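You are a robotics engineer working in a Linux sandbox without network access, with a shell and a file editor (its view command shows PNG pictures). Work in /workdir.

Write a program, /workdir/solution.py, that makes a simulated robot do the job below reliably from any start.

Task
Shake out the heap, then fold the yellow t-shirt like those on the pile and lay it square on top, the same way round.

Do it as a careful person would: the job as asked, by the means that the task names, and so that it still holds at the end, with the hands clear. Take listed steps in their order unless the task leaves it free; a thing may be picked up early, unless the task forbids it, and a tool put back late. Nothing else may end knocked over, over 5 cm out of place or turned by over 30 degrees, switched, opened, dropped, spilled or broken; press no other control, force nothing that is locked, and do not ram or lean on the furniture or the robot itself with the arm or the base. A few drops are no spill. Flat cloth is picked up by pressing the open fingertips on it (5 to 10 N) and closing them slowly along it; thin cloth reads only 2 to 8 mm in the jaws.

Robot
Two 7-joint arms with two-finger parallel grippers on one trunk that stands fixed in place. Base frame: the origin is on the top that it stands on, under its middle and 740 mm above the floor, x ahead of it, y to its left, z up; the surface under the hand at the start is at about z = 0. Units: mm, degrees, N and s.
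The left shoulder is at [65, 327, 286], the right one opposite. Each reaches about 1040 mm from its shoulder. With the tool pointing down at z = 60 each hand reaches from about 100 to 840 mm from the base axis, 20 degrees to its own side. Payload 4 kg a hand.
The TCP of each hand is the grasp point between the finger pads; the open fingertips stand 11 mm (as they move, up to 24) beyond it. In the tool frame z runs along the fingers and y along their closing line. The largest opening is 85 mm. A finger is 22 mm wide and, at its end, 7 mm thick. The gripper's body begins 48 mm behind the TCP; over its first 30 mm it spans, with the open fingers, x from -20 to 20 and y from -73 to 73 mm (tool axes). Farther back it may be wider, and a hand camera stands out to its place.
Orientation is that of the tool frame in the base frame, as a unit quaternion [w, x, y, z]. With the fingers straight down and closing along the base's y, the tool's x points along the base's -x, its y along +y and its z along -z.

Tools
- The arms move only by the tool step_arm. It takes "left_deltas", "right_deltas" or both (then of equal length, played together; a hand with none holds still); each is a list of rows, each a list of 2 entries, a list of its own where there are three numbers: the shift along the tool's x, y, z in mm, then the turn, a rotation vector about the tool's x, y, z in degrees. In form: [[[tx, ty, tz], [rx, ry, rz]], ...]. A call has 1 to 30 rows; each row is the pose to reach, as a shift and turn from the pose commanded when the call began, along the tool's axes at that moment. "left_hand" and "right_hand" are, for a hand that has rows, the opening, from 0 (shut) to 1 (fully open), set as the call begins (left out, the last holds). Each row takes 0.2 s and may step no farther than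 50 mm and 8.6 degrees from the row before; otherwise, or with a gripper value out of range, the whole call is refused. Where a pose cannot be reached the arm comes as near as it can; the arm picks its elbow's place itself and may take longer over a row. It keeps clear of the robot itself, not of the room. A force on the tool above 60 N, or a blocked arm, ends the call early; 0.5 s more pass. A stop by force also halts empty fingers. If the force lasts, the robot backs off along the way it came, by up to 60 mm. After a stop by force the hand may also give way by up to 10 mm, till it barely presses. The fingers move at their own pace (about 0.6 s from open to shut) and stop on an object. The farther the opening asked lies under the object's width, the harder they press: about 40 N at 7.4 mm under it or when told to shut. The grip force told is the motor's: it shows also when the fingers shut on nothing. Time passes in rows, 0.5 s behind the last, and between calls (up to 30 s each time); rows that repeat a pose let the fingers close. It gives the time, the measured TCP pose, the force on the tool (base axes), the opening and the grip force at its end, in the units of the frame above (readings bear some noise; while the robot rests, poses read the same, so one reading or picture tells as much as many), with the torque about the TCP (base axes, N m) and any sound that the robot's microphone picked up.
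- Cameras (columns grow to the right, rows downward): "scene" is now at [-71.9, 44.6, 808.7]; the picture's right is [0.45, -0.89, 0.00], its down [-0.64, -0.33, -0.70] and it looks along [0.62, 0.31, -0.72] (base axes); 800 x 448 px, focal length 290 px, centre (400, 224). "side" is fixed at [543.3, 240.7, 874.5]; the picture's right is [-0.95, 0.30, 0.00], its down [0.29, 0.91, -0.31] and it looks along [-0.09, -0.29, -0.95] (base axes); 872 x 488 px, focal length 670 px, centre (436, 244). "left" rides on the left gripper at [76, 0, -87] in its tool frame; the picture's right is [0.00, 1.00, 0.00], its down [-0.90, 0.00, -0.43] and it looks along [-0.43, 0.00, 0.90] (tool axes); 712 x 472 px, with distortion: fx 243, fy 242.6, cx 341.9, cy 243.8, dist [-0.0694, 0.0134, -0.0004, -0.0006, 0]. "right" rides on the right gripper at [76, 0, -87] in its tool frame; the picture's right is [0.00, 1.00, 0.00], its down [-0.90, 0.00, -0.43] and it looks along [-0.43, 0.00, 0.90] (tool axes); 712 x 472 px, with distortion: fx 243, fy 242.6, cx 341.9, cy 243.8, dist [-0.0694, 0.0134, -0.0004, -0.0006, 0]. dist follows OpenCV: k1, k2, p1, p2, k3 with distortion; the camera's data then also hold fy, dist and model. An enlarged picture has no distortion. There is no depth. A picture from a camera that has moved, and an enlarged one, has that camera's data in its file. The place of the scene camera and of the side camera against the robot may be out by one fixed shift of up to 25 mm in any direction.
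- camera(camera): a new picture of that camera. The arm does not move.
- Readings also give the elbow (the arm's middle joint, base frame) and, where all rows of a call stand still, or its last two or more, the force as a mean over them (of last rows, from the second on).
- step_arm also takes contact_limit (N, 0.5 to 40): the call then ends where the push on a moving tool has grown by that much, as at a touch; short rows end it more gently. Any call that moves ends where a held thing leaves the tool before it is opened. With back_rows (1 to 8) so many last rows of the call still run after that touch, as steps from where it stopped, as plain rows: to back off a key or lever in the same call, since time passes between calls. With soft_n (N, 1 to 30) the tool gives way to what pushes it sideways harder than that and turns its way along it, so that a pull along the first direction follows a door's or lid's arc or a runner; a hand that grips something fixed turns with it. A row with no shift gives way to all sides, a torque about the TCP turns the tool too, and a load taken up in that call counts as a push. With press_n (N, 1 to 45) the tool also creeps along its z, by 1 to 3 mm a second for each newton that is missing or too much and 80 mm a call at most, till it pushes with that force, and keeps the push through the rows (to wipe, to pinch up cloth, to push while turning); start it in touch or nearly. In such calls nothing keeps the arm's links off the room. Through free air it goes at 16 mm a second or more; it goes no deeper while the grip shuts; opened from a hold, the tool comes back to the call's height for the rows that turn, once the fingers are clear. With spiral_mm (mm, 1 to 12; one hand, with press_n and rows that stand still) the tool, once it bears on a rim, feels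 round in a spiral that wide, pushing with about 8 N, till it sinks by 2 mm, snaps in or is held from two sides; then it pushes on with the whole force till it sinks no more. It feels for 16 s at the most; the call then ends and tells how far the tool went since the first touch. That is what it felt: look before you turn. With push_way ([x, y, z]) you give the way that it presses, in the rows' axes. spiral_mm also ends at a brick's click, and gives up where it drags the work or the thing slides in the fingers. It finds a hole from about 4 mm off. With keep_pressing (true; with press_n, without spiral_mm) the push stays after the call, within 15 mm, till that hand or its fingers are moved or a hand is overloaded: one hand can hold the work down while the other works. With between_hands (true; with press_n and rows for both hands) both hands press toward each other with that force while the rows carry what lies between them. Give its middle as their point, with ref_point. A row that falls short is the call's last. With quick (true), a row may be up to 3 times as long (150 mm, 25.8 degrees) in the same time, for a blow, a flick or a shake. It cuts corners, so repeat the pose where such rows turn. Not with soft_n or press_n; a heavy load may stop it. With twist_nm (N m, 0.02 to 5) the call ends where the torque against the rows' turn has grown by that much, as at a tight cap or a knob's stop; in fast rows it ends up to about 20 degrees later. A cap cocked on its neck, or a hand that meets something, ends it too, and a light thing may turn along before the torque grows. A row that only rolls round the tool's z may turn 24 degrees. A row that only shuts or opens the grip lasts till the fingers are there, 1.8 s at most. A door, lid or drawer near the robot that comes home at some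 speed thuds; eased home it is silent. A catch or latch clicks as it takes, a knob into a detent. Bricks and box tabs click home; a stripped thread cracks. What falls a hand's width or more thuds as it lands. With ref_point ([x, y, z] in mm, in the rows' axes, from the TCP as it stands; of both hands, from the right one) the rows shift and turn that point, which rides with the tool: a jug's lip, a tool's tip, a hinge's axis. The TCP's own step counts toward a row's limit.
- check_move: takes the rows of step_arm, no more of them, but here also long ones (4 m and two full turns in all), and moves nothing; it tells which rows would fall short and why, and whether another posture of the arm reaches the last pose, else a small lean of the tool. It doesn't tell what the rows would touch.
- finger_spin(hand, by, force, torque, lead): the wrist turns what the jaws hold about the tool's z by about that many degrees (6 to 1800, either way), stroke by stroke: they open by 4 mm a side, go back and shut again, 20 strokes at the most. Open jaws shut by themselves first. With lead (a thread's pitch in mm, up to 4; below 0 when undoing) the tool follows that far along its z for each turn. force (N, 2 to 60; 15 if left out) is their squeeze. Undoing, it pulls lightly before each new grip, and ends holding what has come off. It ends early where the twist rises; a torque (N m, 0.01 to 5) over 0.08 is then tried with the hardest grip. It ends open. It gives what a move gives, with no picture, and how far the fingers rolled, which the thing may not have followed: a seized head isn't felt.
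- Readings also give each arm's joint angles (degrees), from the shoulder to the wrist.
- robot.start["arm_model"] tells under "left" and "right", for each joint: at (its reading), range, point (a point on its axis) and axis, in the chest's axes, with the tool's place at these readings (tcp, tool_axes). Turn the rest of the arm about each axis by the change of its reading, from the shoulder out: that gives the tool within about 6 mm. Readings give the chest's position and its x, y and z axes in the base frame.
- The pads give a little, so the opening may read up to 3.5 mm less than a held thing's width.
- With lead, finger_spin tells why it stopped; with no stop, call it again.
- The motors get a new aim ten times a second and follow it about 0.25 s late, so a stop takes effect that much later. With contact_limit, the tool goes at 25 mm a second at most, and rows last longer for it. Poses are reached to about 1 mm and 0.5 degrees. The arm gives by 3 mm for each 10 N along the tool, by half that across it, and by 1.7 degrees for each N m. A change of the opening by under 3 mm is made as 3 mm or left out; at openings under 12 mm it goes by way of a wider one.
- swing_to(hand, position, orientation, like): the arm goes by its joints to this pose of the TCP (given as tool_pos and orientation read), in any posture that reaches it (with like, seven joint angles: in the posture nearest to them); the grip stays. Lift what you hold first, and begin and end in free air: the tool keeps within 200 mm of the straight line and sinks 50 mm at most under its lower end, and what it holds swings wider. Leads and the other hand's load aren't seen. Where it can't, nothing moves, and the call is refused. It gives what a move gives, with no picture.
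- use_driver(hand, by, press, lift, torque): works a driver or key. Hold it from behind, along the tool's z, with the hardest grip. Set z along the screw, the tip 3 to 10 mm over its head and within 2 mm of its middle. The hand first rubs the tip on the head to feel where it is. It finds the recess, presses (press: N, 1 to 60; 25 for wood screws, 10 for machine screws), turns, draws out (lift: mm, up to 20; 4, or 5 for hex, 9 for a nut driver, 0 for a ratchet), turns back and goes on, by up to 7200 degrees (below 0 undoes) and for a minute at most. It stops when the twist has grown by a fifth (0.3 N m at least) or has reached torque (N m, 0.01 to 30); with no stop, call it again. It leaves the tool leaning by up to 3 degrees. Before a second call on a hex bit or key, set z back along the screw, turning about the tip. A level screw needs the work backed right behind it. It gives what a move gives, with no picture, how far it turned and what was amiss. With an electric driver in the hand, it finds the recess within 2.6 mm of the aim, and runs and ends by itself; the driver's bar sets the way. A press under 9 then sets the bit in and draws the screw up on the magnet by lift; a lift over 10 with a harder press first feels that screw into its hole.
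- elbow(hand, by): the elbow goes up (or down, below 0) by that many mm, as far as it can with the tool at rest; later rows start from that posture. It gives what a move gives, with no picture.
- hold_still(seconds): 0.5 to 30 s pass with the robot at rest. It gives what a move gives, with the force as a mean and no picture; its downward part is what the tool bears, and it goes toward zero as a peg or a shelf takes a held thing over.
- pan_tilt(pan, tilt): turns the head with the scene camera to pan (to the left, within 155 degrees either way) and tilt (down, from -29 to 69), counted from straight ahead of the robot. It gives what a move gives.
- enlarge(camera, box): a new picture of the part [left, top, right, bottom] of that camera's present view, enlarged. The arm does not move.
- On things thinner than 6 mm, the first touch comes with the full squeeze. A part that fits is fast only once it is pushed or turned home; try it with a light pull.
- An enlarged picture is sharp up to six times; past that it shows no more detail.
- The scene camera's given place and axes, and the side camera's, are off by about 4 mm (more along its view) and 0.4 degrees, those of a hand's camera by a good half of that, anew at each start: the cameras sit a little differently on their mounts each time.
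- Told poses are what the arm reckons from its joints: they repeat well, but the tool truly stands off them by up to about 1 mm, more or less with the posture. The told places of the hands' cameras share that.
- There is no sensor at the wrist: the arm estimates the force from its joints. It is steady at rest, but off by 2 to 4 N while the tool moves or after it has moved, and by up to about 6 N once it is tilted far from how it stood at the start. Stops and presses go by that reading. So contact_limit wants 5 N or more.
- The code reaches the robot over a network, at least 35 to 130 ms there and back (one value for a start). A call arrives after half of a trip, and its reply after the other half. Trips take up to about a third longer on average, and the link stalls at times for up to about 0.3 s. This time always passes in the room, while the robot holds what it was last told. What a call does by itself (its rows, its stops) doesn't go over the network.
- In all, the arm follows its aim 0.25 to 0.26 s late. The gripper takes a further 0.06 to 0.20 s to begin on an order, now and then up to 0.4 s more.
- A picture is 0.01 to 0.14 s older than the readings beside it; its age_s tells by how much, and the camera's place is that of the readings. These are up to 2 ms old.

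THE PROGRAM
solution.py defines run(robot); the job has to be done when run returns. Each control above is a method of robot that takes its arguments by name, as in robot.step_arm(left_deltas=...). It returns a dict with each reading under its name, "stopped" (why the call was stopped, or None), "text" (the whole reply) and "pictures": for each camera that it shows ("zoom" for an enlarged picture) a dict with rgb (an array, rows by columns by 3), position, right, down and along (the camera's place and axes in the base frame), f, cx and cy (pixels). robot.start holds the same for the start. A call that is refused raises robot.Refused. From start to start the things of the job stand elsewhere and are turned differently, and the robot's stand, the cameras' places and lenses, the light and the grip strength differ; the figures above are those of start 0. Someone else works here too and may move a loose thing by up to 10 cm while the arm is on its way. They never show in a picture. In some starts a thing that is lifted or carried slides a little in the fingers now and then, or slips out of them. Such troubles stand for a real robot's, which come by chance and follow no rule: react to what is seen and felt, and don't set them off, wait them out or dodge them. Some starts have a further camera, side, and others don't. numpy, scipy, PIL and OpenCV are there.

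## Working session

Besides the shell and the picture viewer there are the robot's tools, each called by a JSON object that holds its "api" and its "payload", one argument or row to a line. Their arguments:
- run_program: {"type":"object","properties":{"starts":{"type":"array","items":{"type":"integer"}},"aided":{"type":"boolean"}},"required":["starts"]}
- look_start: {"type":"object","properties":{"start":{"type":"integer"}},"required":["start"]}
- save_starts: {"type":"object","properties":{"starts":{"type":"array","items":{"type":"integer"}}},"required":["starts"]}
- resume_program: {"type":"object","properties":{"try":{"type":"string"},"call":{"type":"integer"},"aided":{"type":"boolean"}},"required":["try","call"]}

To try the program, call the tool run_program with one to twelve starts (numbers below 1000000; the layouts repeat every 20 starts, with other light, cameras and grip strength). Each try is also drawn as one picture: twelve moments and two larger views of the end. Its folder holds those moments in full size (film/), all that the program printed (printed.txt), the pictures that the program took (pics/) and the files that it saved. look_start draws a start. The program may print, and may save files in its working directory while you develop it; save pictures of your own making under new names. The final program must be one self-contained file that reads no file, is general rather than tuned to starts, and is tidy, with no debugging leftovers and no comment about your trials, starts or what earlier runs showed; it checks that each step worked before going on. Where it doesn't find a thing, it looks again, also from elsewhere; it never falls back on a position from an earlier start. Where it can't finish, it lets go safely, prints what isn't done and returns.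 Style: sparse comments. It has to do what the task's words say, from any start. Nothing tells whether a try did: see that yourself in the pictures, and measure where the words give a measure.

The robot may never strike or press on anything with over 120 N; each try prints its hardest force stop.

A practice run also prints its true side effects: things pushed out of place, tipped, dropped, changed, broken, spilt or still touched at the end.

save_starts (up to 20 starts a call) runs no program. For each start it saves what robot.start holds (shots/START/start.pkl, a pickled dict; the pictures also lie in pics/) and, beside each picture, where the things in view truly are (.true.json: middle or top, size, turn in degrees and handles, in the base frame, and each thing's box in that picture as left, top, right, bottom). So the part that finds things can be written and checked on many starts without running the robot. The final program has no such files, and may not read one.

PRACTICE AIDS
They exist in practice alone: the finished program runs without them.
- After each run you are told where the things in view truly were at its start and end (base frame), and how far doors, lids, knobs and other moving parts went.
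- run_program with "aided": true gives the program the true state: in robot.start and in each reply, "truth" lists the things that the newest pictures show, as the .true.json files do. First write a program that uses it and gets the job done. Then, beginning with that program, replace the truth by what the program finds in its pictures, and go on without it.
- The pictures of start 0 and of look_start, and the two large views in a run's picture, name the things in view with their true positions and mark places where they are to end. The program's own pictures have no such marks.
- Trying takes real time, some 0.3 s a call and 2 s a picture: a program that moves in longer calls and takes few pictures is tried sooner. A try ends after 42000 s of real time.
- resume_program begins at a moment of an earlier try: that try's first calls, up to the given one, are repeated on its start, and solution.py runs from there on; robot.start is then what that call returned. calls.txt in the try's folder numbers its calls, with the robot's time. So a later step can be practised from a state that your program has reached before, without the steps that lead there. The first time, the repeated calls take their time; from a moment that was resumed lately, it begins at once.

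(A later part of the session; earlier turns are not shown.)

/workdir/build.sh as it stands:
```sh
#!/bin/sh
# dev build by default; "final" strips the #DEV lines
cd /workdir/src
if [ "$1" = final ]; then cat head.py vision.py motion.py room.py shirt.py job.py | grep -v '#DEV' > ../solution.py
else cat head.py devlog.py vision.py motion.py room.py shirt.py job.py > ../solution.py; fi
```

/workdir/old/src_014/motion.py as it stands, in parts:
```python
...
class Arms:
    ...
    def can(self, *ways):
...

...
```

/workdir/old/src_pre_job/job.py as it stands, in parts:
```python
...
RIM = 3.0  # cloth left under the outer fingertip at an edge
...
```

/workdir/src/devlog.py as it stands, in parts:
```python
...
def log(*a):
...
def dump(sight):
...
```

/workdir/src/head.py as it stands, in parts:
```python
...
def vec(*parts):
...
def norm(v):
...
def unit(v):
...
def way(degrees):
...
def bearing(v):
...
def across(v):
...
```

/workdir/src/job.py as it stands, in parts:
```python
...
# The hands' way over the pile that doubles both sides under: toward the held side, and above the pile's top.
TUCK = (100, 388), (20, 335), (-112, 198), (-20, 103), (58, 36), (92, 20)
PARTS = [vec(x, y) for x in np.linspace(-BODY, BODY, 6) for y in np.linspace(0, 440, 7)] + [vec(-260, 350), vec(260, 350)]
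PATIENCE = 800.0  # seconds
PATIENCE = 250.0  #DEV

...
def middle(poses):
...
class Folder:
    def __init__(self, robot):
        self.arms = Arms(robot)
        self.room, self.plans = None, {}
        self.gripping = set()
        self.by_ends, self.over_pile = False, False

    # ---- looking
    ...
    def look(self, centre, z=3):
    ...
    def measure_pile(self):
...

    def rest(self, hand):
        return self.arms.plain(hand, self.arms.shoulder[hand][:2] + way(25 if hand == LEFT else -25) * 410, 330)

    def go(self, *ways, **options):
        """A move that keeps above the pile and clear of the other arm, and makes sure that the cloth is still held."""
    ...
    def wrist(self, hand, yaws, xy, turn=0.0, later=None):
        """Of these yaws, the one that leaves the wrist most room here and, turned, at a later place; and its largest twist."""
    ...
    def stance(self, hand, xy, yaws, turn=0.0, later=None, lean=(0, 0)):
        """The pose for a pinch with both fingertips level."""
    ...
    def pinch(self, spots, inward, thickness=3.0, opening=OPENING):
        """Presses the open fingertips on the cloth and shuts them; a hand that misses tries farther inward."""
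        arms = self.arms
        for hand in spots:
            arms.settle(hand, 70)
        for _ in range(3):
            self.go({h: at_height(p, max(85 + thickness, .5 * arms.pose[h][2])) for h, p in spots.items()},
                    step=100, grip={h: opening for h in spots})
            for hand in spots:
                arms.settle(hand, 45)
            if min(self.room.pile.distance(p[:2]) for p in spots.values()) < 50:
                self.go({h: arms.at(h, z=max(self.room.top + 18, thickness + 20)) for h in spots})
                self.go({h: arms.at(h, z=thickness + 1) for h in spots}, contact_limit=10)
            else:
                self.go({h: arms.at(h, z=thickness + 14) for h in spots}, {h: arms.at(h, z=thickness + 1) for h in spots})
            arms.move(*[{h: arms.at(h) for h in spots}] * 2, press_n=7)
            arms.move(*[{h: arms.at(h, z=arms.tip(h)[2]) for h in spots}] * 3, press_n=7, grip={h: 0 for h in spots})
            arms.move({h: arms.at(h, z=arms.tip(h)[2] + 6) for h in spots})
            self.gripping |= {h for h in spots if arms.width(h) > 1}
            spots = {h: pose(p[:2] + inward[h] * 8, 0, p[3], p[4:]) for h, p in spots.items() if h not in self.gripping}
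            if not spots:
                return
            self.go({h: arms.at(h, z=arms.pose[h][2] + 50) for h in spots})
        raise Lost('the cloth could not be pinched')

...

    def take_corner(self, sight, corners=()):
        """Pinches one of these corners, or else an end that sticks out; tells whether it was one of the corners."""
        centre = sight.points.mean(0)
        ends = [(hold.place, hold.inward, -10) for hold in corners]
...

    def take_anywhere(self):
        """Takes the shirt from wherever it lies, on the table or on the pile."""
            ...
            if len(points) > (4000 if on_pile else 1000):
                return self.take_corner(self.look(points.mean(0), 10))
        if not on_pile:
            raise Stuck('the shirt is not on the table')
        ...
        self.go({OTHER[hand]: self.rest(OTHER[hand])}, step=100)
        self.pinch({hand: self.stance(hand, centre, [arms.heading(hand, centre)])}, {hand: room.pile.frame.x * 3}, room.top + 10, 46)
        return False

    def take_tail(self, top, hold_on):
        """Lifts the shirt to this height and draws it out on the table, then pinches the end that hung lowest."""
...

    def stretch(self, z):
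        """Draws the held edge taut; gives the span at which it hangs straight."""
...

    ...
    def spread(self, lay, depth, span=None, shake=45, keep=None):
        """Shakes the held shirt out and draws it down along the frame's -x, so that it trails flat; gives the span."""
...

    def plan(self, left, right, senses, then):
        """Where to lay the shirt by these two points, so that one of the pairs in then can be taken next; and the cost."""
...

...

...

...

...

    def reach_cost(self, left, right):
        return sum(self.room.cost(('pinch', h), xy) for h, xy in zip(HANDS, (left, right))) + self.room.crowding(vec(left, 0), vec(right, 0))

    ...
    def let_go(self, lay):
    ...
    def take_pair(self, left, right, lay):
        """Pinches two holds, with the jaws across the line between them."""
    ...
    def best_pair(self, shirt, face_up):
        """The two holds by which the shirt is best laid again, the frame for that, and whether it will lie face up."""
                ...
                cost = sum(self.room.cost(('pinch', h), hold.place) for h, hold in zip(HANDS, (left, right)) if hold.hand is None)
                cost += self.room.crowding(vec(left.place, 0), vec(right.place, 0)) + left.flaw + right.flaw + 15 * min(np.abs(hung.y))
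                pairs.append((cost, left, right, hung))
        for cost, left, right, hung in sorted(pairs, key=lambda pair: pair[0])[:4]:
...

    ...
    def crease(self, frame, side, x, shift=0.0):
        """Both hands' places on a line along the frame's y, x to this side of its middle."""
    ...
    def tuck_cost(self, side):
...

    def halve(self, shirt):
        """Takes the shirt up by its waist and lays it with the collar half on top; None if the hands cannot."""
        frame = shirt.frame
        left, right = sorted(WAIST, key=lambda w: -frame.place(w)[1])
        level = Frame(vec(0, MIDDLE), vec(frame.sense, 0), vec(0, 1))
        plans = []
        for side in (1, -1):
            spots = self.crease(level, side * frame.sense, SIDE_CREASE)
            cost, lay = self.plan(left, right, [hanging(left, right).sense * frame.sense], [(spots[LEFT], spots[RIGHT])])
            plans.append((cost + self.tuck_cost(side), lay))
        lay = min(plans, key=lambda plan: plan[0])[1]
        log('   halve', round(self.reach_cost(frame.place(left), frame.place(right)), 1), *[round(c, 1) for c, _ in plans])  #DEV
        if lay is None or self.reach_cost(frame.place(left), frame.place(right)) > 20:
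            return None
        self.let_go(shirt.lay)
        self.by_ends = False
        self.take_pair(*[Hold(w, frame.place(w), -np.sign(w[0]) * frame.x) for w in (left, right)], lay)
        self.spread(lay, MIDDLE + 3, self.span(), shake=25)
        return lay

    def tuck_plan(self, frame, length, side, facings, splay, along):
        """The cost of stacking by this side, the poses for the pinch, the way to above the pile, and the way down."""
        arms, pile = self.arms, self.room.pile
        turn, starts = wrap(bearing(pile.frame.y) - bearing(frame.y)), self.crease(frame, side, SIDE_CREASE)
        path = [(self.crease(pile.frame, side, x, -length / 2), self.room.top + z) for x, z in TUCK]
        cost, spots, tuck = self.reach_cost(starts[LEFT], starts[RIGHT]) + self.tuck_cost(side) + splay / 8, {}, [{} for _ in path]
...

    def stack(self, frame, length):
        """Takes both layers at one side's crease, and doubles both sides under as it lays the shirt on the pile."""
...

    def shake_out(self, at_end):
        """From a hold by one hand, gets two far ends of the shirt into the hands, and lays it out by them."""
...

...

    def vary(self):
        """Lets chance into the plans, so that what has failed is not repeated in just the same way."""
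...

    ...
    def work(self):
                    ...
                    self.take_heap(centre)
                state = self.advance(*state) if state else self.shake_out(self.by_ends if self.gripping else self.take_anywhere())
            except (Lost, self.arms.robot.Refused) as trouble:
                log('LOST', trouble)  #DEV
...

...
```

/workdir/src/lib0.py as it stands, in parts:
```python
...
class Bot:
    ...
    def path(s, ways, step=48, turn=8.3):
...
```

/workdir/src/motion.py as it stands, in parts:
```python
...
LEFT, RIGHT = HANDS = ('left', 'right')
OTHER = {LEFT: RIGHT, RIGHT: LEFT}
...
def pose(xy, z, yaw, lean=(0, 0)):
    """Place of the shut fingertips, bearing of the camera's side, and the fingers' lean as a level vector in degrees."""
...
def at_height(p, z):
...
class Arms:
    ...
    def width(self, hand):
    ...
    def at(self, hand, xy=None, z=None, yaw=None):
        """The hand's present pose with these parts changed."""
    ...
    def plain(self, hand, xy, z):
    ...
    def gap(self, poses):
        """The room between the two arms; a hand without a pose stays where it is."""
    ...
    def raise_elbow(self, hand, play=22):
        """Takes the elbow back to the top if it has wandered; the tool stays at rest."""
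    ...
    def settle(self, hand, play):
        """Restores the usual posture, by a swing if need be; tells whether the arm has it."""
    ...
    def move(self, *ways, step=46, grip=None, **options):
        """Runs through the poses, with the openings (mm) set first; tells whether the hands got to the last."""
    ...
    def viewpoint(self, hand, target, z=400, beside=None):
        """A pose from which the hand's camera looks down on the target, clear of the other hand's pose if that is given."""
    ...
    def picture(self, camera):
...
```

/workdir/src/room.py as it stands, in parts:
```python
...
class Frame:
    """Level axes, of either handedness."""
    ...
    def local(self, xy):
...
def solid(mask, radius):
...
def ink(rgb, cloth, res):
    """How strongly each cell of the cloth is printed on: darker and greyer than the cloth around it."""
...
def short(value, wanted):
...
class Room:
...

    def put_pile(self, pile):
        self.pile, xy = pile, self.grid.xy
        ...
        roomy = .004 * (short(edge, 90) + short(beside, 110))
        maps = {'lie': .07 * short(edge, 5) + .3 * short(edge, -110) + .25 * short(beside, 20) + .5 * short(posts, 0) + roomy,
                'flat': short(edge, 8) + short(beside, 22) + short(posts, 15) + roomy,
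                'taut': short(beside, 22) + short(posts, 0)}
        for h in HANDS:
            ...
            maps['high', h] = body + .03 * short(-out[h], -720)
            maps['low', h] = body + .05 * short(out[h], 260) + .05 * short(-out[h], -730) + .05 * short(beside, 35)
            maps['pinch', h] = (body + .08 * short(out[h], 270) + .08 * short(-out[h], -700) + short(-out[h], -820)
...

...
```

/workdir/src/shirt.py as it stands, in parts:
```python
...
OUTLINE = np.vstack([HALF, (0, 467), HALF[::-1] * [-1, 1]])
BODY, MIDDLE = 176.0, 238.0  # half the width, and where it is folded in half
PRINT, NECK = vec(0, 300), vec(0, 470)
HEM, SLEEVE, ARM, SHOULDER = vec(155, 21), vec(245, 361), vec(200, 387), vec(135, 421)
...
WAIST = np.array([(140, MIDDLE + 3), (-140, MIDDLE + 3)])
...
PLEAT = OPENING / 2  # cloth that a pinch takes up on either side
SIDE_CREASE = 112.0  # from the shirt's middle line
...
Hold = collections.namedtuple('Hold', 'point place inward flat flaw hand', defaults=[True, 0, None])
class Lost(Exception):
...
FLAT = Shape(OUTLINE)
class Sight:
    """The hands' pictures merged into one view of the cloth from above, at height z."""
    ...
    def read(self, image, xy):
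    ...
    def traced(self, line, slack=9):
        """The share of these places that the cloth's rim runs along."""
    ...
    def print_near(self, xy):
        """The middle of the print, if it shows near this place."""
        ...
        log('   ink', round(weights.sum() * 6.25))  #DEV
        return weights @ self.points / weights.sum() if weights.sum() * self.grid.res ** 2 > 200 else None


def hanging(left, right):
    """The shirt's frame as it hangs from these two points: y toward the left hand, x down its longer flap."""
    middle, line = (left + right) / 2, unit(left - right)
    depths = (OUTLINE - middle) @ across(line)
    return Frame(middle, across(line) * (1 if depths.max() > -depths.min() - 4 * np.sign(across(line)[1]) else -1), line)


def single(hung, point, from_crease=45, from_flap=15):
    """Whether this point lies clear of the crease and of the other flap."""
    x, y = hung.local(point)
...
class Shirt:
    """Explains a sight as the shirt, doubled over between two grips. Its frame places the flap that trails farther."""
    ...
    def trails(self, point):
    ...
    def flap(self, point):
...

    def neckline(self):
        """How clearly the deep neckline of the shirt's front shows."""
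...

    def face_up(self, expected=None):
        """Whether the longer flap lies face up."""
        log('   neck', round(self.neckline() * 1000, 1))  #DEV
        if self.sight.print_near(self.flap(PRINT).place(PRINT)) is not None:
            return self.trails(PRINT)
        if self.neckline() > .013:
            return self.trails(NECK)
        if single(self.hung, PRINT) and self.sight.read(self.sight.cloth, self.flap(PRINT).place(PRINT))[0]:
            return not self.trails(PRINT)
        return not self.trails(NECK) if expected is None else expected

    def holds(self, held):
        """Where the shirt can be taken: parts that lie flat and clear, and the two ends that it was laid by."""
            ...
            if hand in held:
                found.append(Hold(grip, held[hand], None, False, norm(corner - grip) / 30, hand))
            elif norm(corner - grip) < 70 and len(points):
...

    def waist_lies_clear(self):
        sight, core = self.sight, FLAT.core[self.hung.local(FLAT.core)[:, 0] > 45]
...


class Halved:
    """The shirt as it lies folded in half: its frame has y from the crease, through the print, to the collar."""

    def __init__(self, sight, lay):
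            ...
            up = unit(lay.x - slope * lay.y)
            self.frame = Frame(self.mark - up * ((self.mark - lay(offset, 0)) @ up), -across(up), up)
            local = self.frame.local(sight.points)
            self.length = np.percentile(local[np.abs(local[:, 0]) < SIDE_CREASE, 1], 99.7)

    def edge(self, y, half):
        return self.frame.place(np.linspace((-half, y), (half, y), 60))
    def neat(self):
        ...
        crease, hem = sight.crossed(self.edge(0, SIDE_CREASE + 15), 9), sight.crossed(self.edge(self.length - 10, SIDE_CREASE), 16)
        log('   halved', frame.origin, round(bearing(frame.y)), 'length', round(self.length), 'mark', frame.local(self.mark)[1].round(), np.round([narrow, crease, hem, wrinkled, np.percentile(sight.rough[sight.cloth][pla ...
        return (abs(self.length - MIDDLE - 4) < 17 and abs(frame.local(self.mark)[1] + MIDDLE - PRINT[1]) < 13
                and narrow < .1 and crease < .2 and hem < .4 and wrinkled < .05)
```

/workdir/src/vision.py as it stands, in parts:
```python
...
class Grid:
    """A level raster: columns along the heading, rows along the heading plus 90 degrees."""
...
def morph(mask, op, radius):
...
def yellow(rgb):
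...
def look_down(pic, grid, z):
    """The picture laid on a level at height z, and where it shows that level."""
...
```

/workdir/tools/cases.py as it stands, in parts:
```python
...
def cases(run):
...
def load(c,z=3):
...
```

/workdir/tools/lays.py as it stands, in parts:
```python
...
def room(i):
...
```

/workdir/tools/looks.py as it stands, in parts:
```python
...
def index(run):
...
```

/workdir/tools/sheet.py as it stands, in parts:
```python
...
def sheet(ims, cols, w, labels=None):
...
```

View /tmp/s.png

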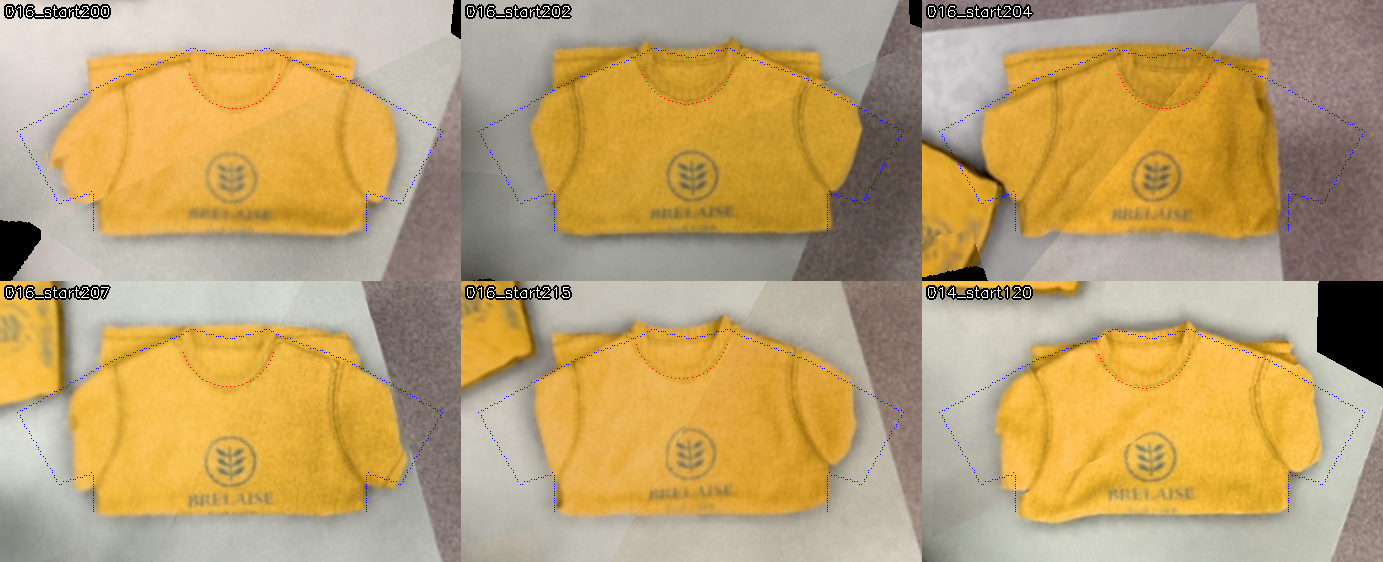

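```bash
cd /workdir; python - <<'E'
import re
def sub(f,a,b,n=1):
    s=open(f).read(); assert s.count(a)>=1,(f,a); assert n!=1 or s.count(a)==1,(f,a,s.count(a)); open(f,'w').write(s.replace(a,b))
f='src/shirt.py'
sub(f,"PRINT, NECK = vec(0, 300), vec(0, 470)","PRINT, LETTERS, NECK = vec(0, 300), vec(0, 266), vec(0, 470)")
sub(f,'''        return weights @ self.points / weights.sum() if weights.sum() * self.grid.res ** 2 > 200 else None
''','''        return weights @ self.points / weights.sum() if weights.sum() * self.grid.res ** 2 > 200 else None

    def neckline(self, frame, near):
        """The middle of the front's deep neckline in this frame, if its seam shows all round."""
        seams = ndi.maximum_filter(np.clip(self.rough, 0, .02), 3) * morph(self.cloth, cv2.MORPH_ERODE, 2)
        seams = seams - np.median(seams[self.cloth])
        arc, places = way(np.linspace(198, 342, 30)).T, Grid(near, 45, 3).xy.reshape(-1, 1, 2)
        arcs = [(arc * size) @ [way(turn), way(turn + 90)] for size in ((62, 64), (70, 62), (78, 60)) for turn in (-12, 0, 12)]
        shown = np.array([self.read(seams, frame.place(places + arc)).reshape(-1, 6, 5).mean(2) for arc in arcs])
        log('   neck', round(shown.min(2).max() * 1000, 1))  #DEV
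        return places[(shown.min(2) + shown.mean(2))[1].argmax(), 0] if shown.min(2).max() > .012 else None
''')
s=open(f).read()
a=s.index("    def neckline(self):"); b=s.index("    def holds(self, held):")
s=s[:a]+'''    def face_up(self, expected=None):
        """Whether the longer flap lies face up."""
        if self.sight.print_near(self.flap(PRINT).place(PRINT)) is not None:
            return self.trails(PRINT)
        if single(self.hung, LETTERS, 35, 10) and self.sight.read(self.sight.cloth, self.flap(LETTERS).place(LETTERS))[0]:
            return not self.trails(LETTERS)
        if self.sight.neckline(self.flap(NECK), NECK) is not None:
            return self.trails(NECK)
        return not self.trails(NECK) if expected is None else expected

'''+s[b:]
a=s.index("    def waist_lies_clear(self):"); b=s.index("class Halved:")
s=s[:a]+'''    def waist(self):
        """The two holds at the waist, if it lies flat and clear with the print on top."""
        sight, frame, core = self.sight, self.frame, FLAT.core[self.hung.local(FLAT.core)[:, 0] > 45]
        mark = sight.print_near(frame.place(PRINT))
        if mark is None or self.fit < .85 or not all(self.trails(w) and single(self.hung, w, 10, -10) for w in WAIST):
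            return None
        bare = sight.read(sight.bare, frame.place(core))
        band = (np.abs(core[:, 1] - MIDDLE + 40) < 90) & (np.abs(core[:, 0]) < BODY - 15)
        seams = [frame.place(np.linspace((side * BODY, 70), (side * BODY, MIDDLE), 50)) for side in (1, -1)]
        ends = max(sight.traced(frame.place(FLAT.edge[norm(FLAT.edge - (0, y)) < 150])) for y in (0, 2 * MIDDLE))
        log('   waist', np.round([bare.mean(), bare[band].mean(), *map(sight.traced, seams), *map(sight.crossed, seams), ends], 2).tolist(), frame.local(mark))  #DEV
        if (bare.mean() > .14 or bare[band].mean() > .04 or max(map(sight.crossed, seams)) > .45 or max(map(sight.traced, seams)) < .25
                or ends < .25 and norm(frame.local(mark) - PRINT) > 15):
            return None
        x, y = frame.local(sight.rim).T
        holds = []
        for point, side in zip(WAIST, (1, -1)):
            beyond = (side * x - BODY)[(np.abs(side * x - BODY) < 16) & (np.abs(y - MIDDLE + 25) < 45)]
            holds.append(Hold(point, frame.place(point) + side * frame.x * (np.median(beyond) if len(beyond) > 12 else 0), -side * frame.x))
        return holds


'''+s[b:]
open(f,'w').write(s)
sub(f,"found.append(Hold(grip, held[hand], None, False, norm(corner - grip) / 30, hand))","found.append(Hold(grip, held[hand], None, False, (norm(corner - grip) / 35) ** 2, hand))")
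sub(f,'''"""The shirt as it lies folded in half: its frame has y from the crease, through the print, to the collar."""''','''"""The shirt as it lies folded in half: its frame has y from the crease to the collar's middle."""''')
sub(f,'''            self.frame = Frame(self.mark - up * ((self.mark - lay(offset, 0)) @ up), -across(up), up)
''','''            frame = Frame(self.mark - up * ((self.mark - lay(offset, 0)) @ up), -across(up), up)
            neck = sight.neckline(frame, NECK - (0, MIDDLE))
            self.skew = 0 if neck is None else neck[0]
            self.frame = Frame(frame(self.skew, 0), frame.x, frame.y)
''')
sub(f,"round(self.length), 'mark'","round(self.length), 'skew', self.skew, 'mark'")
sub(f,"and narrow < .1 and","and abs(self.skew) < 22 and narrow < .1 and")

f='src/room.py'
sub(f,"""                'taut': short(beside, 22) + short(posts, 0)}""","""                'taut': short(beside, 22) + short(posts, 0),
                'rim': short(beside, 32)}""")
sub(f,""" + .25 * short(beside, 20) + .5 * short(posts, 0) + roomy,""",""" + .1 * short(beside, 0) + .5 * short(posts, 0) + roomy,""")
sub(f,"""            maps['low', h] =""","""            resting = np.linspace(self.bases[OTHER[h]], self.rest(OTHER[h]), 6)
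            maps['alone', h] = maps['high', h] + .3 * short(np.min([norm(xy - p) for p in resting], 0), 200)
            maps['low', h] =""")
sub(f,"""    def put_pile(self, pile):""","""    def rest(self, hand):
        return self.bases[hand] + way(25 if hand == LEFT else -25) * 410

    def put_pile(self, pile):""")

f='src/job.py'
sub(f,"TUCK = (100, 388), (20, 335), (-112, 198), (-20, 103), (58, 36), (92, 20)","TUCK = (64, 388), (-14, 335), (-134, 215), (-35, 128), (58, 36), (92, 20)")
sub(f,"PATIENCE = 800.0","RIM = np.vstack([np.linspace(a, b, int(norm(b - a) / 40) + 1, endpoint=False) for a, b in zip(OUTLINE, np.roll(OUTLINE, 1, 0))])\nDRAG = 520.0\nPATIENCE = 800.0")
sub(f,"PATIENCE = 250.0  #DEV","PATIENCE = 380.0  #DEV")
sub(f,"self.arms.plain(hand, self.arms.shoulder[hand][:2] + way(25 if hand == LEFT else -25) * 410, 330)","self.arms.plain(hand, self.room.rest(hand), 330)")
sub(f,"""        self.gripping = set()
        self.by_ends, self.over_pile = False, False
""","""        self.gripping, self.corner = set(), dict.fromkeys(HANDS)  # the corner that each hand is taken to hold, if any
        self.over_pile, self.held_on = False, False
""")
sub(f,"""        self.gripping |= {h for h in spots if arms.width(h) > 1}
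""","""        self.gripping |= {h for h in spots if arms.width(h) > 1}
""")
sub(f,"""        for hand in spots:
            arms.settle(hand, 70)
""","""        for hand in spots:
            self.corner[hand] = None
            arms.settle(hand, 70)
""")
s=open(f).read()
a=s.index("    def take_corner(self"); b=s.index("    def take_anywhere")
s=s[:a]+'''    def take_corner(self, corners):
        """Pinches one of these corners with one hand, if either can."""
        options = [(self.room.cost(('pinch', h), c.place) + c.flaw + 5 * (c.point[1] < MIDDLE), h, c) for c in corners for h in HANDS]
        cost, hand, corner = min(options, key=lambda option: option[0], default=(np.inf, None, None))
        if cost < 20:
            self.go({OTHER[hand]: self.rest(OTHER[hand])}, step=100)
            self.pinch({hand: self.stance(hand, corner.place, bearing(corner.inward) + vec(0, 180))}, {hand: corner.inward})
            self.corner[hand] = corner.point

    def take_middle(self, sight, centre, crease=vec(1, 0)):
        """Pinches the cloth near this place with one hand, with the jaws across the crease."""
        depth = ndi.distance_transform_edt(sight.cloth)[sight.cloth] * sight.grid.res
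        centre = centre + crease * self.room.chance.uniform(-35, 35)
        costs = {h: self.room.cost(('pinch', h), sight.points) + 3 * short(depth, 24) + (norm(sight.points - centre) / 30) ** 2 for h in HANDS}
        hand = min(HANDS, key=lambda h: costs[h].min() + 3 * (h == LEFT))
        spot = sight.points[costs[hand].argmin()]
        self.go({OTHER[hand]: self.rest(OTHER[hand])}, step=100)
        self.pinch({hand: self.stance(hand, spot, bearing(crease) + vec(0, 180))}, {hand: unit(sight.points.mean(0) - spot)}, 14, 46)

'''+s[b:]
a=s.index("    def take_tail(self"); b=s.index("    def stretch(")
s=s[:a]+'''    def take_tail(self, hold_on):
        """Lifts the shirt and draws it out on the table, then pinches the end that trails last."""
        arms, room, (hand,) = self.arms, self.room, self.gripping
        top, low, tails = (590, 210, (130, 270)) if hold_on else (390, 110, (240, 330))
        end, tails = vec(0, DRAG, low), [vec(0, y, 0) for y in tails]
        spots = [(('alone', hand), vec(0, 0), 1), (('alone', hand), end, .5), (('low', hand), end, .5)]
        spots += [('flat', vec(x, y), .15) for x in (-110, -40, 40, 110) for y in np.linspace(tails[0][1] - 70, DRAG, 6)]
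        pairs = [(end, tail) if hand == LEFT else (tail, end) for tail in tails] if hold_on else []
        plans = {h: room.place(spots + [(('pinch', h), tail, 1) for tail in tails], pairs, [1]) for h in ([OTHER[hand]] if hold_on else HANDS)}
        taker = min(plans, key=lambda h: plans[h][0] + 8 * (h == LEFT))
        line = plans[taker][1]
        log('plan tail', hand, taker, round(plans[taker][0], 1), line.origin, round(bearing(line.y)))  #DEV
        yaws = bearing(line.y) + vec(0, 180)
        yaw, _ = self.wrist(hand, yaws + (0 if hold_on else 90), line(0, 0), later=line(0, DRAG))
        self.go({hand: arms.at(hand, z=max(arms.pose[hand][2], top * .6)), OTHER[hand]: self.rest(OTHER[hand])},
                {hand: pose(line(0, 0), top, yaw)}, step=70, grip={OTHER[hand]: 85})
        arms.raise_elbow(hand)
        # The tip trails only if it is dragged as it lands.
        self.go({hand: arms.at(hand, line(0, 330), top - 160)}, {hand: arms.at(hand, line(0, DRAG), low)})
        if not hold_on:
            self.gripping = set()
            arms.move(grip={hand: 85})
        other, centre = arms.pose[hand] if hold_on else self.rest(OTHER[taker]), line.place(np.mean(tails, 0)[:2])
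        self.go({taker: arms.viewpoint(taker, centre, 280, other), OTHER[taker]: other}, step=100)
        sight = Sight([arms.picture(taker)], room, centre, 6, 300)
        dump(sight)  #DEV
        points = sight.points[line.local(sight.points)[:, 1] < DRAG - (170 if hold_on else 50)]
        if len(points) < 100:
            self.corner[hand] = None
            raise Lost('no end of the shirt lies within reach')
        far = norm(points - line(0, DRAG)) - 4 * np.maximum(room.cost(('pinch', taker), points) - 20, 0)
        spot, inward, _ = sight.end(points[far.argmax()])
        stances = [self.stance(taker, spot, options) for options in (yaws, yaws[:1], yaws[1:])]
        self.pinch({taker: max(stances, key=lambda p: min(arms.gap({taker: at_height(p, 100)}), 30))}, {taker: inward}, thickness=5, opening=46)
        self.corner[taker] = HEM if hold_on and self.corner[hand][1] > MIDDLE else SLEEVE

'''+s[b:]
a=s.index("    def plan(self, left"); b=s.index("    def reach_cost(")
s=s[:a]+'''    def plan(self, left, right, senses, then, sag=0):
        """Where to lay the shirt by these two points, so that one of the pairs in then can be taken next; and the cost."""
        key = str((left, right, senses, then))
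        if key not in self.plans:
            hung, half = hanging(left, right), norm(left - right) / 2
            depth = hung.local(OUTLINE)[:, 0].max() + sag

            def laid(point):
                x, y = hung.local(point)
                return vec(abs(x + sag * max(1 - (y / half) ** 4, 0)) - PLEAT, y, 0)

            def place(pair):
                hands = [((kind, h), p, 1) for kind, places in (('low', low), ('high', high), ('pinch', pair)) for h, p in zip(HANDS, places)]
                return self.room.place(spots + hands, [low, high, pair], senses)

            low, high = ([vec(x, s * half, z) for s in (1, -1)] for x, z in ((-20, 10), (depth + 50, depth + 10)))
            spots = [('lie', laid(point), .25 if point[1] < 330 else .12) for point in PARTS]
            spots += [('rim', laid(point), .3 if abs(point[0]) < 210 else .1) for point in RIM]
            spots += [('taut', vec(x, y), .3) for x in (-25, 10) for y in np.linspace(-half - 20, half + 20, 9)]
            self.plans[key] = min((place([laid(point) for point in pair]) for pair in then), key=lambda plan: plan[0])
        return self.plans[key]

    def spread_by_ends(self, keep):
        """Most often these are a sleeve and the hem's far corner. One hand holds on."""
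        grips = [SLEEVE if self.corner[h][1] > MIDDLE else HEM * [-1, 1] for h in HANDS]
        then = [grip if h == keep else ARM * [-1, 1] for h, grip in zip(HANDS, grips)]
        cost, lay = self.plan(*grips, (1, -1), [then], sag=50)
        log('plan ends', keep, round(cost, 1), lay.origin, round(bearing(lay.x)), lay.sense)  #DEV
        span = self.spread(lay, 370, keep=keep)
        return Shirt(self.look(lay(160, 0)), lay, span)

'''+s[b:]
a=s.index("    def shake_out(self"); b=s.index("    def vary(self")
s=s[:a]+'''    def shake_out(self):
        """From a hold by one hand, gets two far ends of the shirt into the hands, and lays it out by them."""
        self.over_pile = False
        if all(self.corner[h] is None for h in self.gripping):
            self.take_tail(hold_on=False)
        (hand,) = self.gripping
        self.take_tail(hold_on=True)
        shirt = self.spread_by_ends(hand)
        return shirt, shirt.face_up()

    def take_anew(self, shirt):
        """Gets one hand on a sure corner, or else on the shirt's middle; a hold is not kept twice running."""
        corners = [hold for hold in self.holds(shirt) if hold.flaw < 3 or hold.flat and hold.point[1] > MIDDLE and abs(hold.point[0]) > BODY]
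        held = [hold for hold in corners if hold.hand and shirt.fit > .9]
        self.held_on = bool(held) and not self.held_on
        if self.held_on:
            self.corner[held[0].hand] = held[0].point
            return
        self.let_go(shirt.lay)
        self.take_corner([hold for hold in corners if hold.flat])
        if not self.gripping:
            centre = shirt.flap(vec(0, MIDDLE))(0, MIDDLE) if shirt.fit > .85 else shirt.sight.points.mean(0)
            self.take_middle(shirt.sight, centre, shirt.lay.y)

    def advance(self, shirt, face_up):
        """One more step from the way the shirt lies; gives the way it lies then, or None once it is on the pile."""
        log('shirt fit', round(shirt.fit, 2), *shirt.grips, 'up', face_up, *[f'{h.point}{h.hand or ("" if h.flat else "e")}' for h in self.holds(shirt)])  #DEV
        lay = self.halve(shirt)
        if lay is not None:
            self.measure_pile()
            halved = Halved(self.look(lay(100, 0), 6), lay)
            if halved.neat() and self.stack(halved.frame, halved.length):
                return None
            self.vary()
            shirt = Shirt(halved.sight, lay, norm(WAIST[0] - WAIST[1]), tuple(WAIST))
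            face_up = shirt.face_up()
        choice = self.best_pair(shirt, face_up)
        if choice is None:
            self.vary()
            self.take_anew(shirt)
            return self.shake_out()
        left, right, lay, up = choice
        if not (left.hand or right.hand):
            self.let_go(shirt.lay)
        depth = hanging(left.point, right.point).local(OUTLINE)[:, 0].max()
        self.take_pair(left, right, lay)
        self.corner = {h: hold.point if hold.flaw < 3 else None for h, hold in zip(HANDS, (left, right))}
        span = self.spread(lay, depth, self.span() if left.flat and right.flat else None)
        shirt = Shirt(self.look(lay(depth / 2, 0)), lay, span, (left.point, right.point))
        return shirt, shirt.face_up(up)

'''+s[b:]
a=s.index("    def halve(self, shirt)"); b=s.index("    def tuck_plan(")
s=s[:a]+'''    def halve(self, shirt):
        """Takes the shirt up by its waist and lays it with the collar half on top; None if that cannot be done yet."""
        frame, waist = shirt.frame, shirt.waist()
        if waist is None:
            return None
        left, right = sorted(waist, key=lambda hold: -hold.place[1])
        level = Frame(vec(0, MIDDLE), vec(frame.sense, 0), vec(0, 1))
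        plans = []
        for side in (1, -1):
            spots, sense = self.crease(level, side * frame.sense, SIDE_CREASE), hanging(left.point, right.point).sense * frame.sense
            cost, lay = self.plan(left.point, right.point, [sense], [(spots[LEFT], spots[RIGHT])])
            plans.append((cost + self.tuck_cost(side), lay))
        lay = min(plans, key=lambda plan: plan[0])[1]
        log('   halve', round(self.reach_cost(left.place, right.place), 1), *[round(c, 1) for c, _ in plans])  #DEV
        if lay is None or self.reach_cost(left.place, right.place) > 20:
            return None
        self.let_go(shirt.lay)
        self.take_pair(left, right, lay)
        self.spread(lay, MIDDLE + 3, norm(left.point - right.point), shake=25)
        return lay

'''+s[b:]
open(f,'w').write(s)
sub(f,"""                return self.take_corner(self.look(points.mean(0), 10))
""","""                sight = self.look(points.mean(0), 10)
                return self.take_middle(sight, sight.points.mean(0))
""")
sub(f,"""room.top + 10, 46)
        return False
""","""room.top + 10, 46)
""")
sub(f,"""                state = self.advance(*state) if state else self.shake_out(self.by_ends if self.gripping else self.take_anywhere())
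""","""                if not (state or self.gripping):
                    self.take_anywhere()
                state = self.advance(*state) if state else self.shake_out()
""")
sub(f,"left.flaw + right.flaw + 15 * min(np.abs(hung.y))","left.flaw + right.flaw + 15 * min(np.abs(hung.y))\n                cost += 5 * (hung.origin[1] < 100)")
sub(f,"self.crease(pile.frame, side, x, -length / 2)","self.crease(pile.frame, side, x, 3 - length / 2)")
E
./build.sh; cat > /tmp/t2.py <<'E'
import sys; sys.path[:0]=['/workdir','/workdir/tools']
from cases import *
def one(c):
    msgs=[]; S.log=lambda *a: msgs.append(' '.join(map(str,a)).strip())
    pics,r,s,lay=load(c,6 if c['kind']=='half' else 3)
    if c['kind']=='half':
        h=S.Halved(s,lay); n=h.neat(); return f"{c['run'][9:]} {c['t']} half {n} {msgs[1:]} {h.frame and h.frame.local(c['truth'][4,:2])}"
    sh=S.Shirt(s,lay,c['span'],c['grips'] if c['kind']=='pair' else None); up=sh.face_up(); w=sh.waist()
    e=''
    if w: e=f"WAIST {[sh.frame.local(h.place) for h in w]} truth {sh.frame.local(c['truth'][:,:2]).round().tolist()}"
    return f"{c['run'][9:]} {c['t']} {c['kind']} {sh.fit:.2f} up {up:d} {[m for m in msgs if m[0]!='i' or m is msgs[0]]} {e}"
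from multiprocessing import Pool
for l in Pool(2).map(one,[c for a in sys.argv[1:] for c in cases(a)]): print(l)
E
OMP_NUM_THREADS=1 python /tmp/t2.py 016_start{200,201,202,203,204,206,207,208,209,212,215,217}
```

```text
200 108.8 ends 0.86 up 1 ['ink 328'] 
200 145.2 pair 0.94 up 1 ['ink 1298', 'waist [0.0, 0.0, 0.78, 0.46, 0.0, 0.1, 1.0] [ -4. 288.]'] WAIST [array([134., 241.]), array([-134.,  241.])] truth [[184.0, -2.0], [-151.0, 1.0], [-239.0, 353.0], [256.0, 373.0], [2.0, 312.0]]
200 175.6 half True ['neck 17.4', 'halved [ 356. -107.] 66 length 235 skew 9.0 mark 57.0 [0.0, 0.0, 0.0, 0.017, 0.026]'] [  4. 231.]
201 103.1 ends 0.95 up 1 ['ink 1233'] 
201 149.2 ends 0.78 up 1 ['ink 653'] 
201 231.2 ends 0.95 up 0 ['ink 1396'] 
201 267.1 pair 0.88 up 0 ['ink 6', 'neck 15.3'] 
202 108.2 ends 0.94 up 1 ['ink 2189'] 
202 143.8 pair 0.96 up 1 ['ink 2476', 'waist [0.0, 0.0, 0.4, 1.0, 0.0, 0.0, 1.0] [ -6. 290.]'] WAIST [array([135., 241.]), array([-143.,  241.])] truth [[179.0, 6.0], [-163.0, 2.0], [-245.0, 345.0], [258.0, 372.0], [3.0, 277.0]]
202 183.5 half True ['neck 17.3', 'halved [307. -16.] 66 length 244 skew -6.0 mark 60.0 [0.0, 0.0, 0.0, 0.001, 0.019]'] [  4. 236.]
203 100.3 ends 0.96 up 1 ['ink 1672', 'waist [0.0, 0.0, 1.0, 0.28, 0.0, 0.0, 0.04] [ -2. 285.]'] 
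203 134.5 pair 0.96 up 1 ['ink 1653', 'waist [0.0, 0.0, 1.0, 0.94, 0.0, 0.0, 0.0] [ -4. 285.]'] 
203 250.5 ends 0.87 up 1 ['ink 20', 'neck 18.2'] 
204 113.2 ends 0.87 up 1 ['ink 643'] 
204 145.6 pair 0.92 up 1 ['ink 1788', 'waist [0.04, 0.03, 0.0, 1.0, 0.76, 0.0, 0.73] [-30. 268.]'] 
204 178.5 half False ['neck 13.9', 'halved [ 392. -154.] 40 length 244 skew 18.0 mark 57.0 [0.0, 0.0, 0.0, 0.065, 0.05]'] [  4. 226.]
204 268.7 ends 0.90 up 0 ['ink 429'] 
206 108.7 ends 0.90 up 0 ['ink 101', 'neck 0.0'] 
206 145.3 pair 0.93 up 0 ['ink 5'] 
206 179.5 pair 0.93 up 1 ['ink 1634', 'waist [0.02, 0.01, 0.16, 0.34, 0.02, 0.0, 0.8] [  8. 316.]'] WAIST [array([140., 241.]), array([-134.,  241.])] truth [[185.0, 64.0], [-81.0, 80.0], [-268.0, 369.0], [233.0, 390.0], [-23.0, 445.0]]
206 213.8 pair 0.95 up 1 ['ink 1671', 'waist [0.0, 0.0, 0.58, 1.0, 0.0, 0.0, 0.14] [ -7. 286.]'] 
206 246.8 pair 0.91 up 1 ['ink 1685', 'waist [0.04, 0.0, 0.46, 0.0, 0.0, 0.0, 0.99] [ 10. 294.]'] WAIST [array([139., 241.]), array([-140.,  241.])] truth [[181.0, 8.0], [-31.0, 121.0], [-122.0, 366.0], [237.0, 334.0], [8.0, 470.0]]
206 273.8 pair 0.96 up 1 ['ink 1743', 'waist [0.01, 0.0, 0.96, 0.66, 0.0, 0.0, 0.58] [ -3. 299.]'] WAIST [array([140., 241.]), array([-140.,  241.])] truth [[-180.0, 1.0], [145.0, 34.0], [191.0, 360.0], [-257.0, 366.0], [7.0, 427.0]]
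207 109.2 ends 0.93 up 1 ['ink 1317'] 
207 142.2 pair 0.98 up 1 ['ink 2404', 'waist [0.0, 0.0, 1.0, 0.24, 0.0, 0.18, 0.78] [  3. 292.]'] WAIST [array([145., 241.]), array([-132.,  241.])] truth [[-151.0, -12.0], [187.0, 26.0], [260.0, 370.0], [-195.0, 269.0], [34.0, 414.0]]
207 179.0 half True ['neck 18.4', 'halved [234. -20.] 29 length 243 skew -3.0000000000000004 mark 54.0 [0.0, 0.0, 0.0, 0.0, 0.013]'] [ -4. 234.]
208 110.4 ends 0.94 up 1 ['ink 1383'] 
208 161.6 ends 0.97 up 1 ['ink 1719'] 
208 210.4 ends 0.93 up 0 ['ink 4', 'neck 11.5'] 
208 242.9 pair 0.95 up 0 ['ink 18'] 
208 277.8 half False [] None
208 341.9 ends 0.95 up 0 ['ink 6', 'neck 1.4'] 
209 104.7 ends 0.90 up 0 ['ink 1', 'neck 9.6'] 
209 141.4 pair 0.81 up 1 ['ink 320'] 
209 234.4 ends 0.93 up 1 ['ink 612'] 
209 266.1 pair 0.96 up 1 ['ink 375'] 
212 107.3 ends 0.93 up 1 ['ink 689'] 
212 148.6 pair 0.83 up 1 ['ink 1527'] 
212 225.4 ends 0.85 up 1 ['ink 0', 'neck 10.9'] 
212 276.0 ends 0.90 up 0 ['ink 7', 'neck 19.1'] 
215 108.4 ends 0.93 up 1 ['ink 204'] 
215 142.5 pair 0.95 up 1 ['ink 1559', 'waist [0.0, 0.0, 0.36, 1.0, 0.0, 0.0, 1.0] [ -2. 296.]'] WAIST [array([134., 241.]), array([-139.,  241.])] truth [[180.0, 3.0], [-169.0, 14.0], [-247.0, 373.0], [262.0, 364.0], [6.0, 293.0]]
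215 173.9 half True ['neck 17.3', 'halved [251. -89.] 29 length 249 skew -15.0 mark 64.0 [0.0, 0.0, 0.0, 0.0, 0.014]'] [ -1. 242.]
217 101.3 ends 0.91 up 1 ['ink 675'] 
217 150.1 ends 0.97 up 1 ['ink 817'] 
217 207.4 ends 0.94 up 1 ['ink 999'] 
217 256.9 ends 0.96 up 1 ['ink 1017'] 
```

```bash
cd /workdir; cat > /tmp/t3.py <<'E'
import sys; sys.path[:0]=['/workdir','/workdir/tools']
from cases import *; import cv2; from sheet import sheet
ims=[];lab=[]
for run,t in [(209,266.1),(209,141.4),(200,145.2),(212,148.6),(206,246.8),(208,242.9),(217,207.4),(203,250.5)]:
    c=[c for c in cases(f'016_start{run}') if c['t']==t][0]
    pics,r,s,lay=load(c); g=S.Grid(lay(130,0),230,2.5); p=min(pics,key=lambda p:S.norm(p['position'][:2]-lay(130,0)))
    rgb,seen=S.look_down(p,g,3); cloth=S.solid(S.yellow(rgb),1)
    usual=cv2.medianBlur(rgb,17).astype(np.float32)+5; f=rgb.astype(np.float32)+5
    greyer=f[...,2]/f[...,0]-usual[...,2]/usual[...,0]; darker=1-f[...,0]/usual[...,0]; m=S.morph(cloth,cv2.MORPH_ERODE,3.6)&seen
    print(run,t,np.median(rgb[m],0),'greyer',np.round(np.percentile(greyer[m],[90,97,99,99.8]),3).tolist(),'darker',np.round(np.percentile(darker[m],[90,97,99,99.8]),3).tolist())
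    ims+=[np.hstack([rgb[...,::-1]]+[np.dstack([(np.clip(v*m,0,1)*255).astype(np.uint8)]*3) for v in (greyer/.15,darker/.15,S.ink(rgb,cloth,2.5))])]; lab.append(f'{run} {t}')
cv2.imwrite('/tmp/s.png',sheet(ims,2,ims[0].shape[1],lab))
E
python /tmp/t3.py
```

```text
209 266.1 [244. 173.  89.] greyer [0.017, 0.028, 0.042, 0.078] darker [0.012, 0.062, 0.116, 0.169]
209 141.4 [246. 174.  89.] greyer [0.022, 0.036, 0.054, 0.076] darker [0.025, 0.112, 0.169, 0.255]
200 145.2 [253. 189.  90.] greyer [0.019, 0.038, 0.073, 0.128] darker [0.016, 0.066, 0.136, 0.205]
212 148.6 [194. 142.  37.] greyer [0.029, 0.077, 0.107, 0.143] darker [0.075, 0.147, 0.197, 0.268]
206 246.8 [251. 187.  81.] greyer [0.022, 0.046, 0.083, 0.14] darker [0.035, 0.12, 0.193, 0.486]
208 242.9 [254. 194.  65.] greyer [0.029, 0.054, 0.087, 0.116] darker [0.039, 0.149, 0.25, 0.424]
217 207.4 [220. 149.  46.] greyer [0.035, 0.07, 0.105, 0.15] darker [0.067, 0.141, 0.196, 0.293]
203 250.5 [193. 136.  32.] greyer [0.021, 0.036, 0.06, 0.108] darker [0.098, 0.185, 0.259, 0.412]
```

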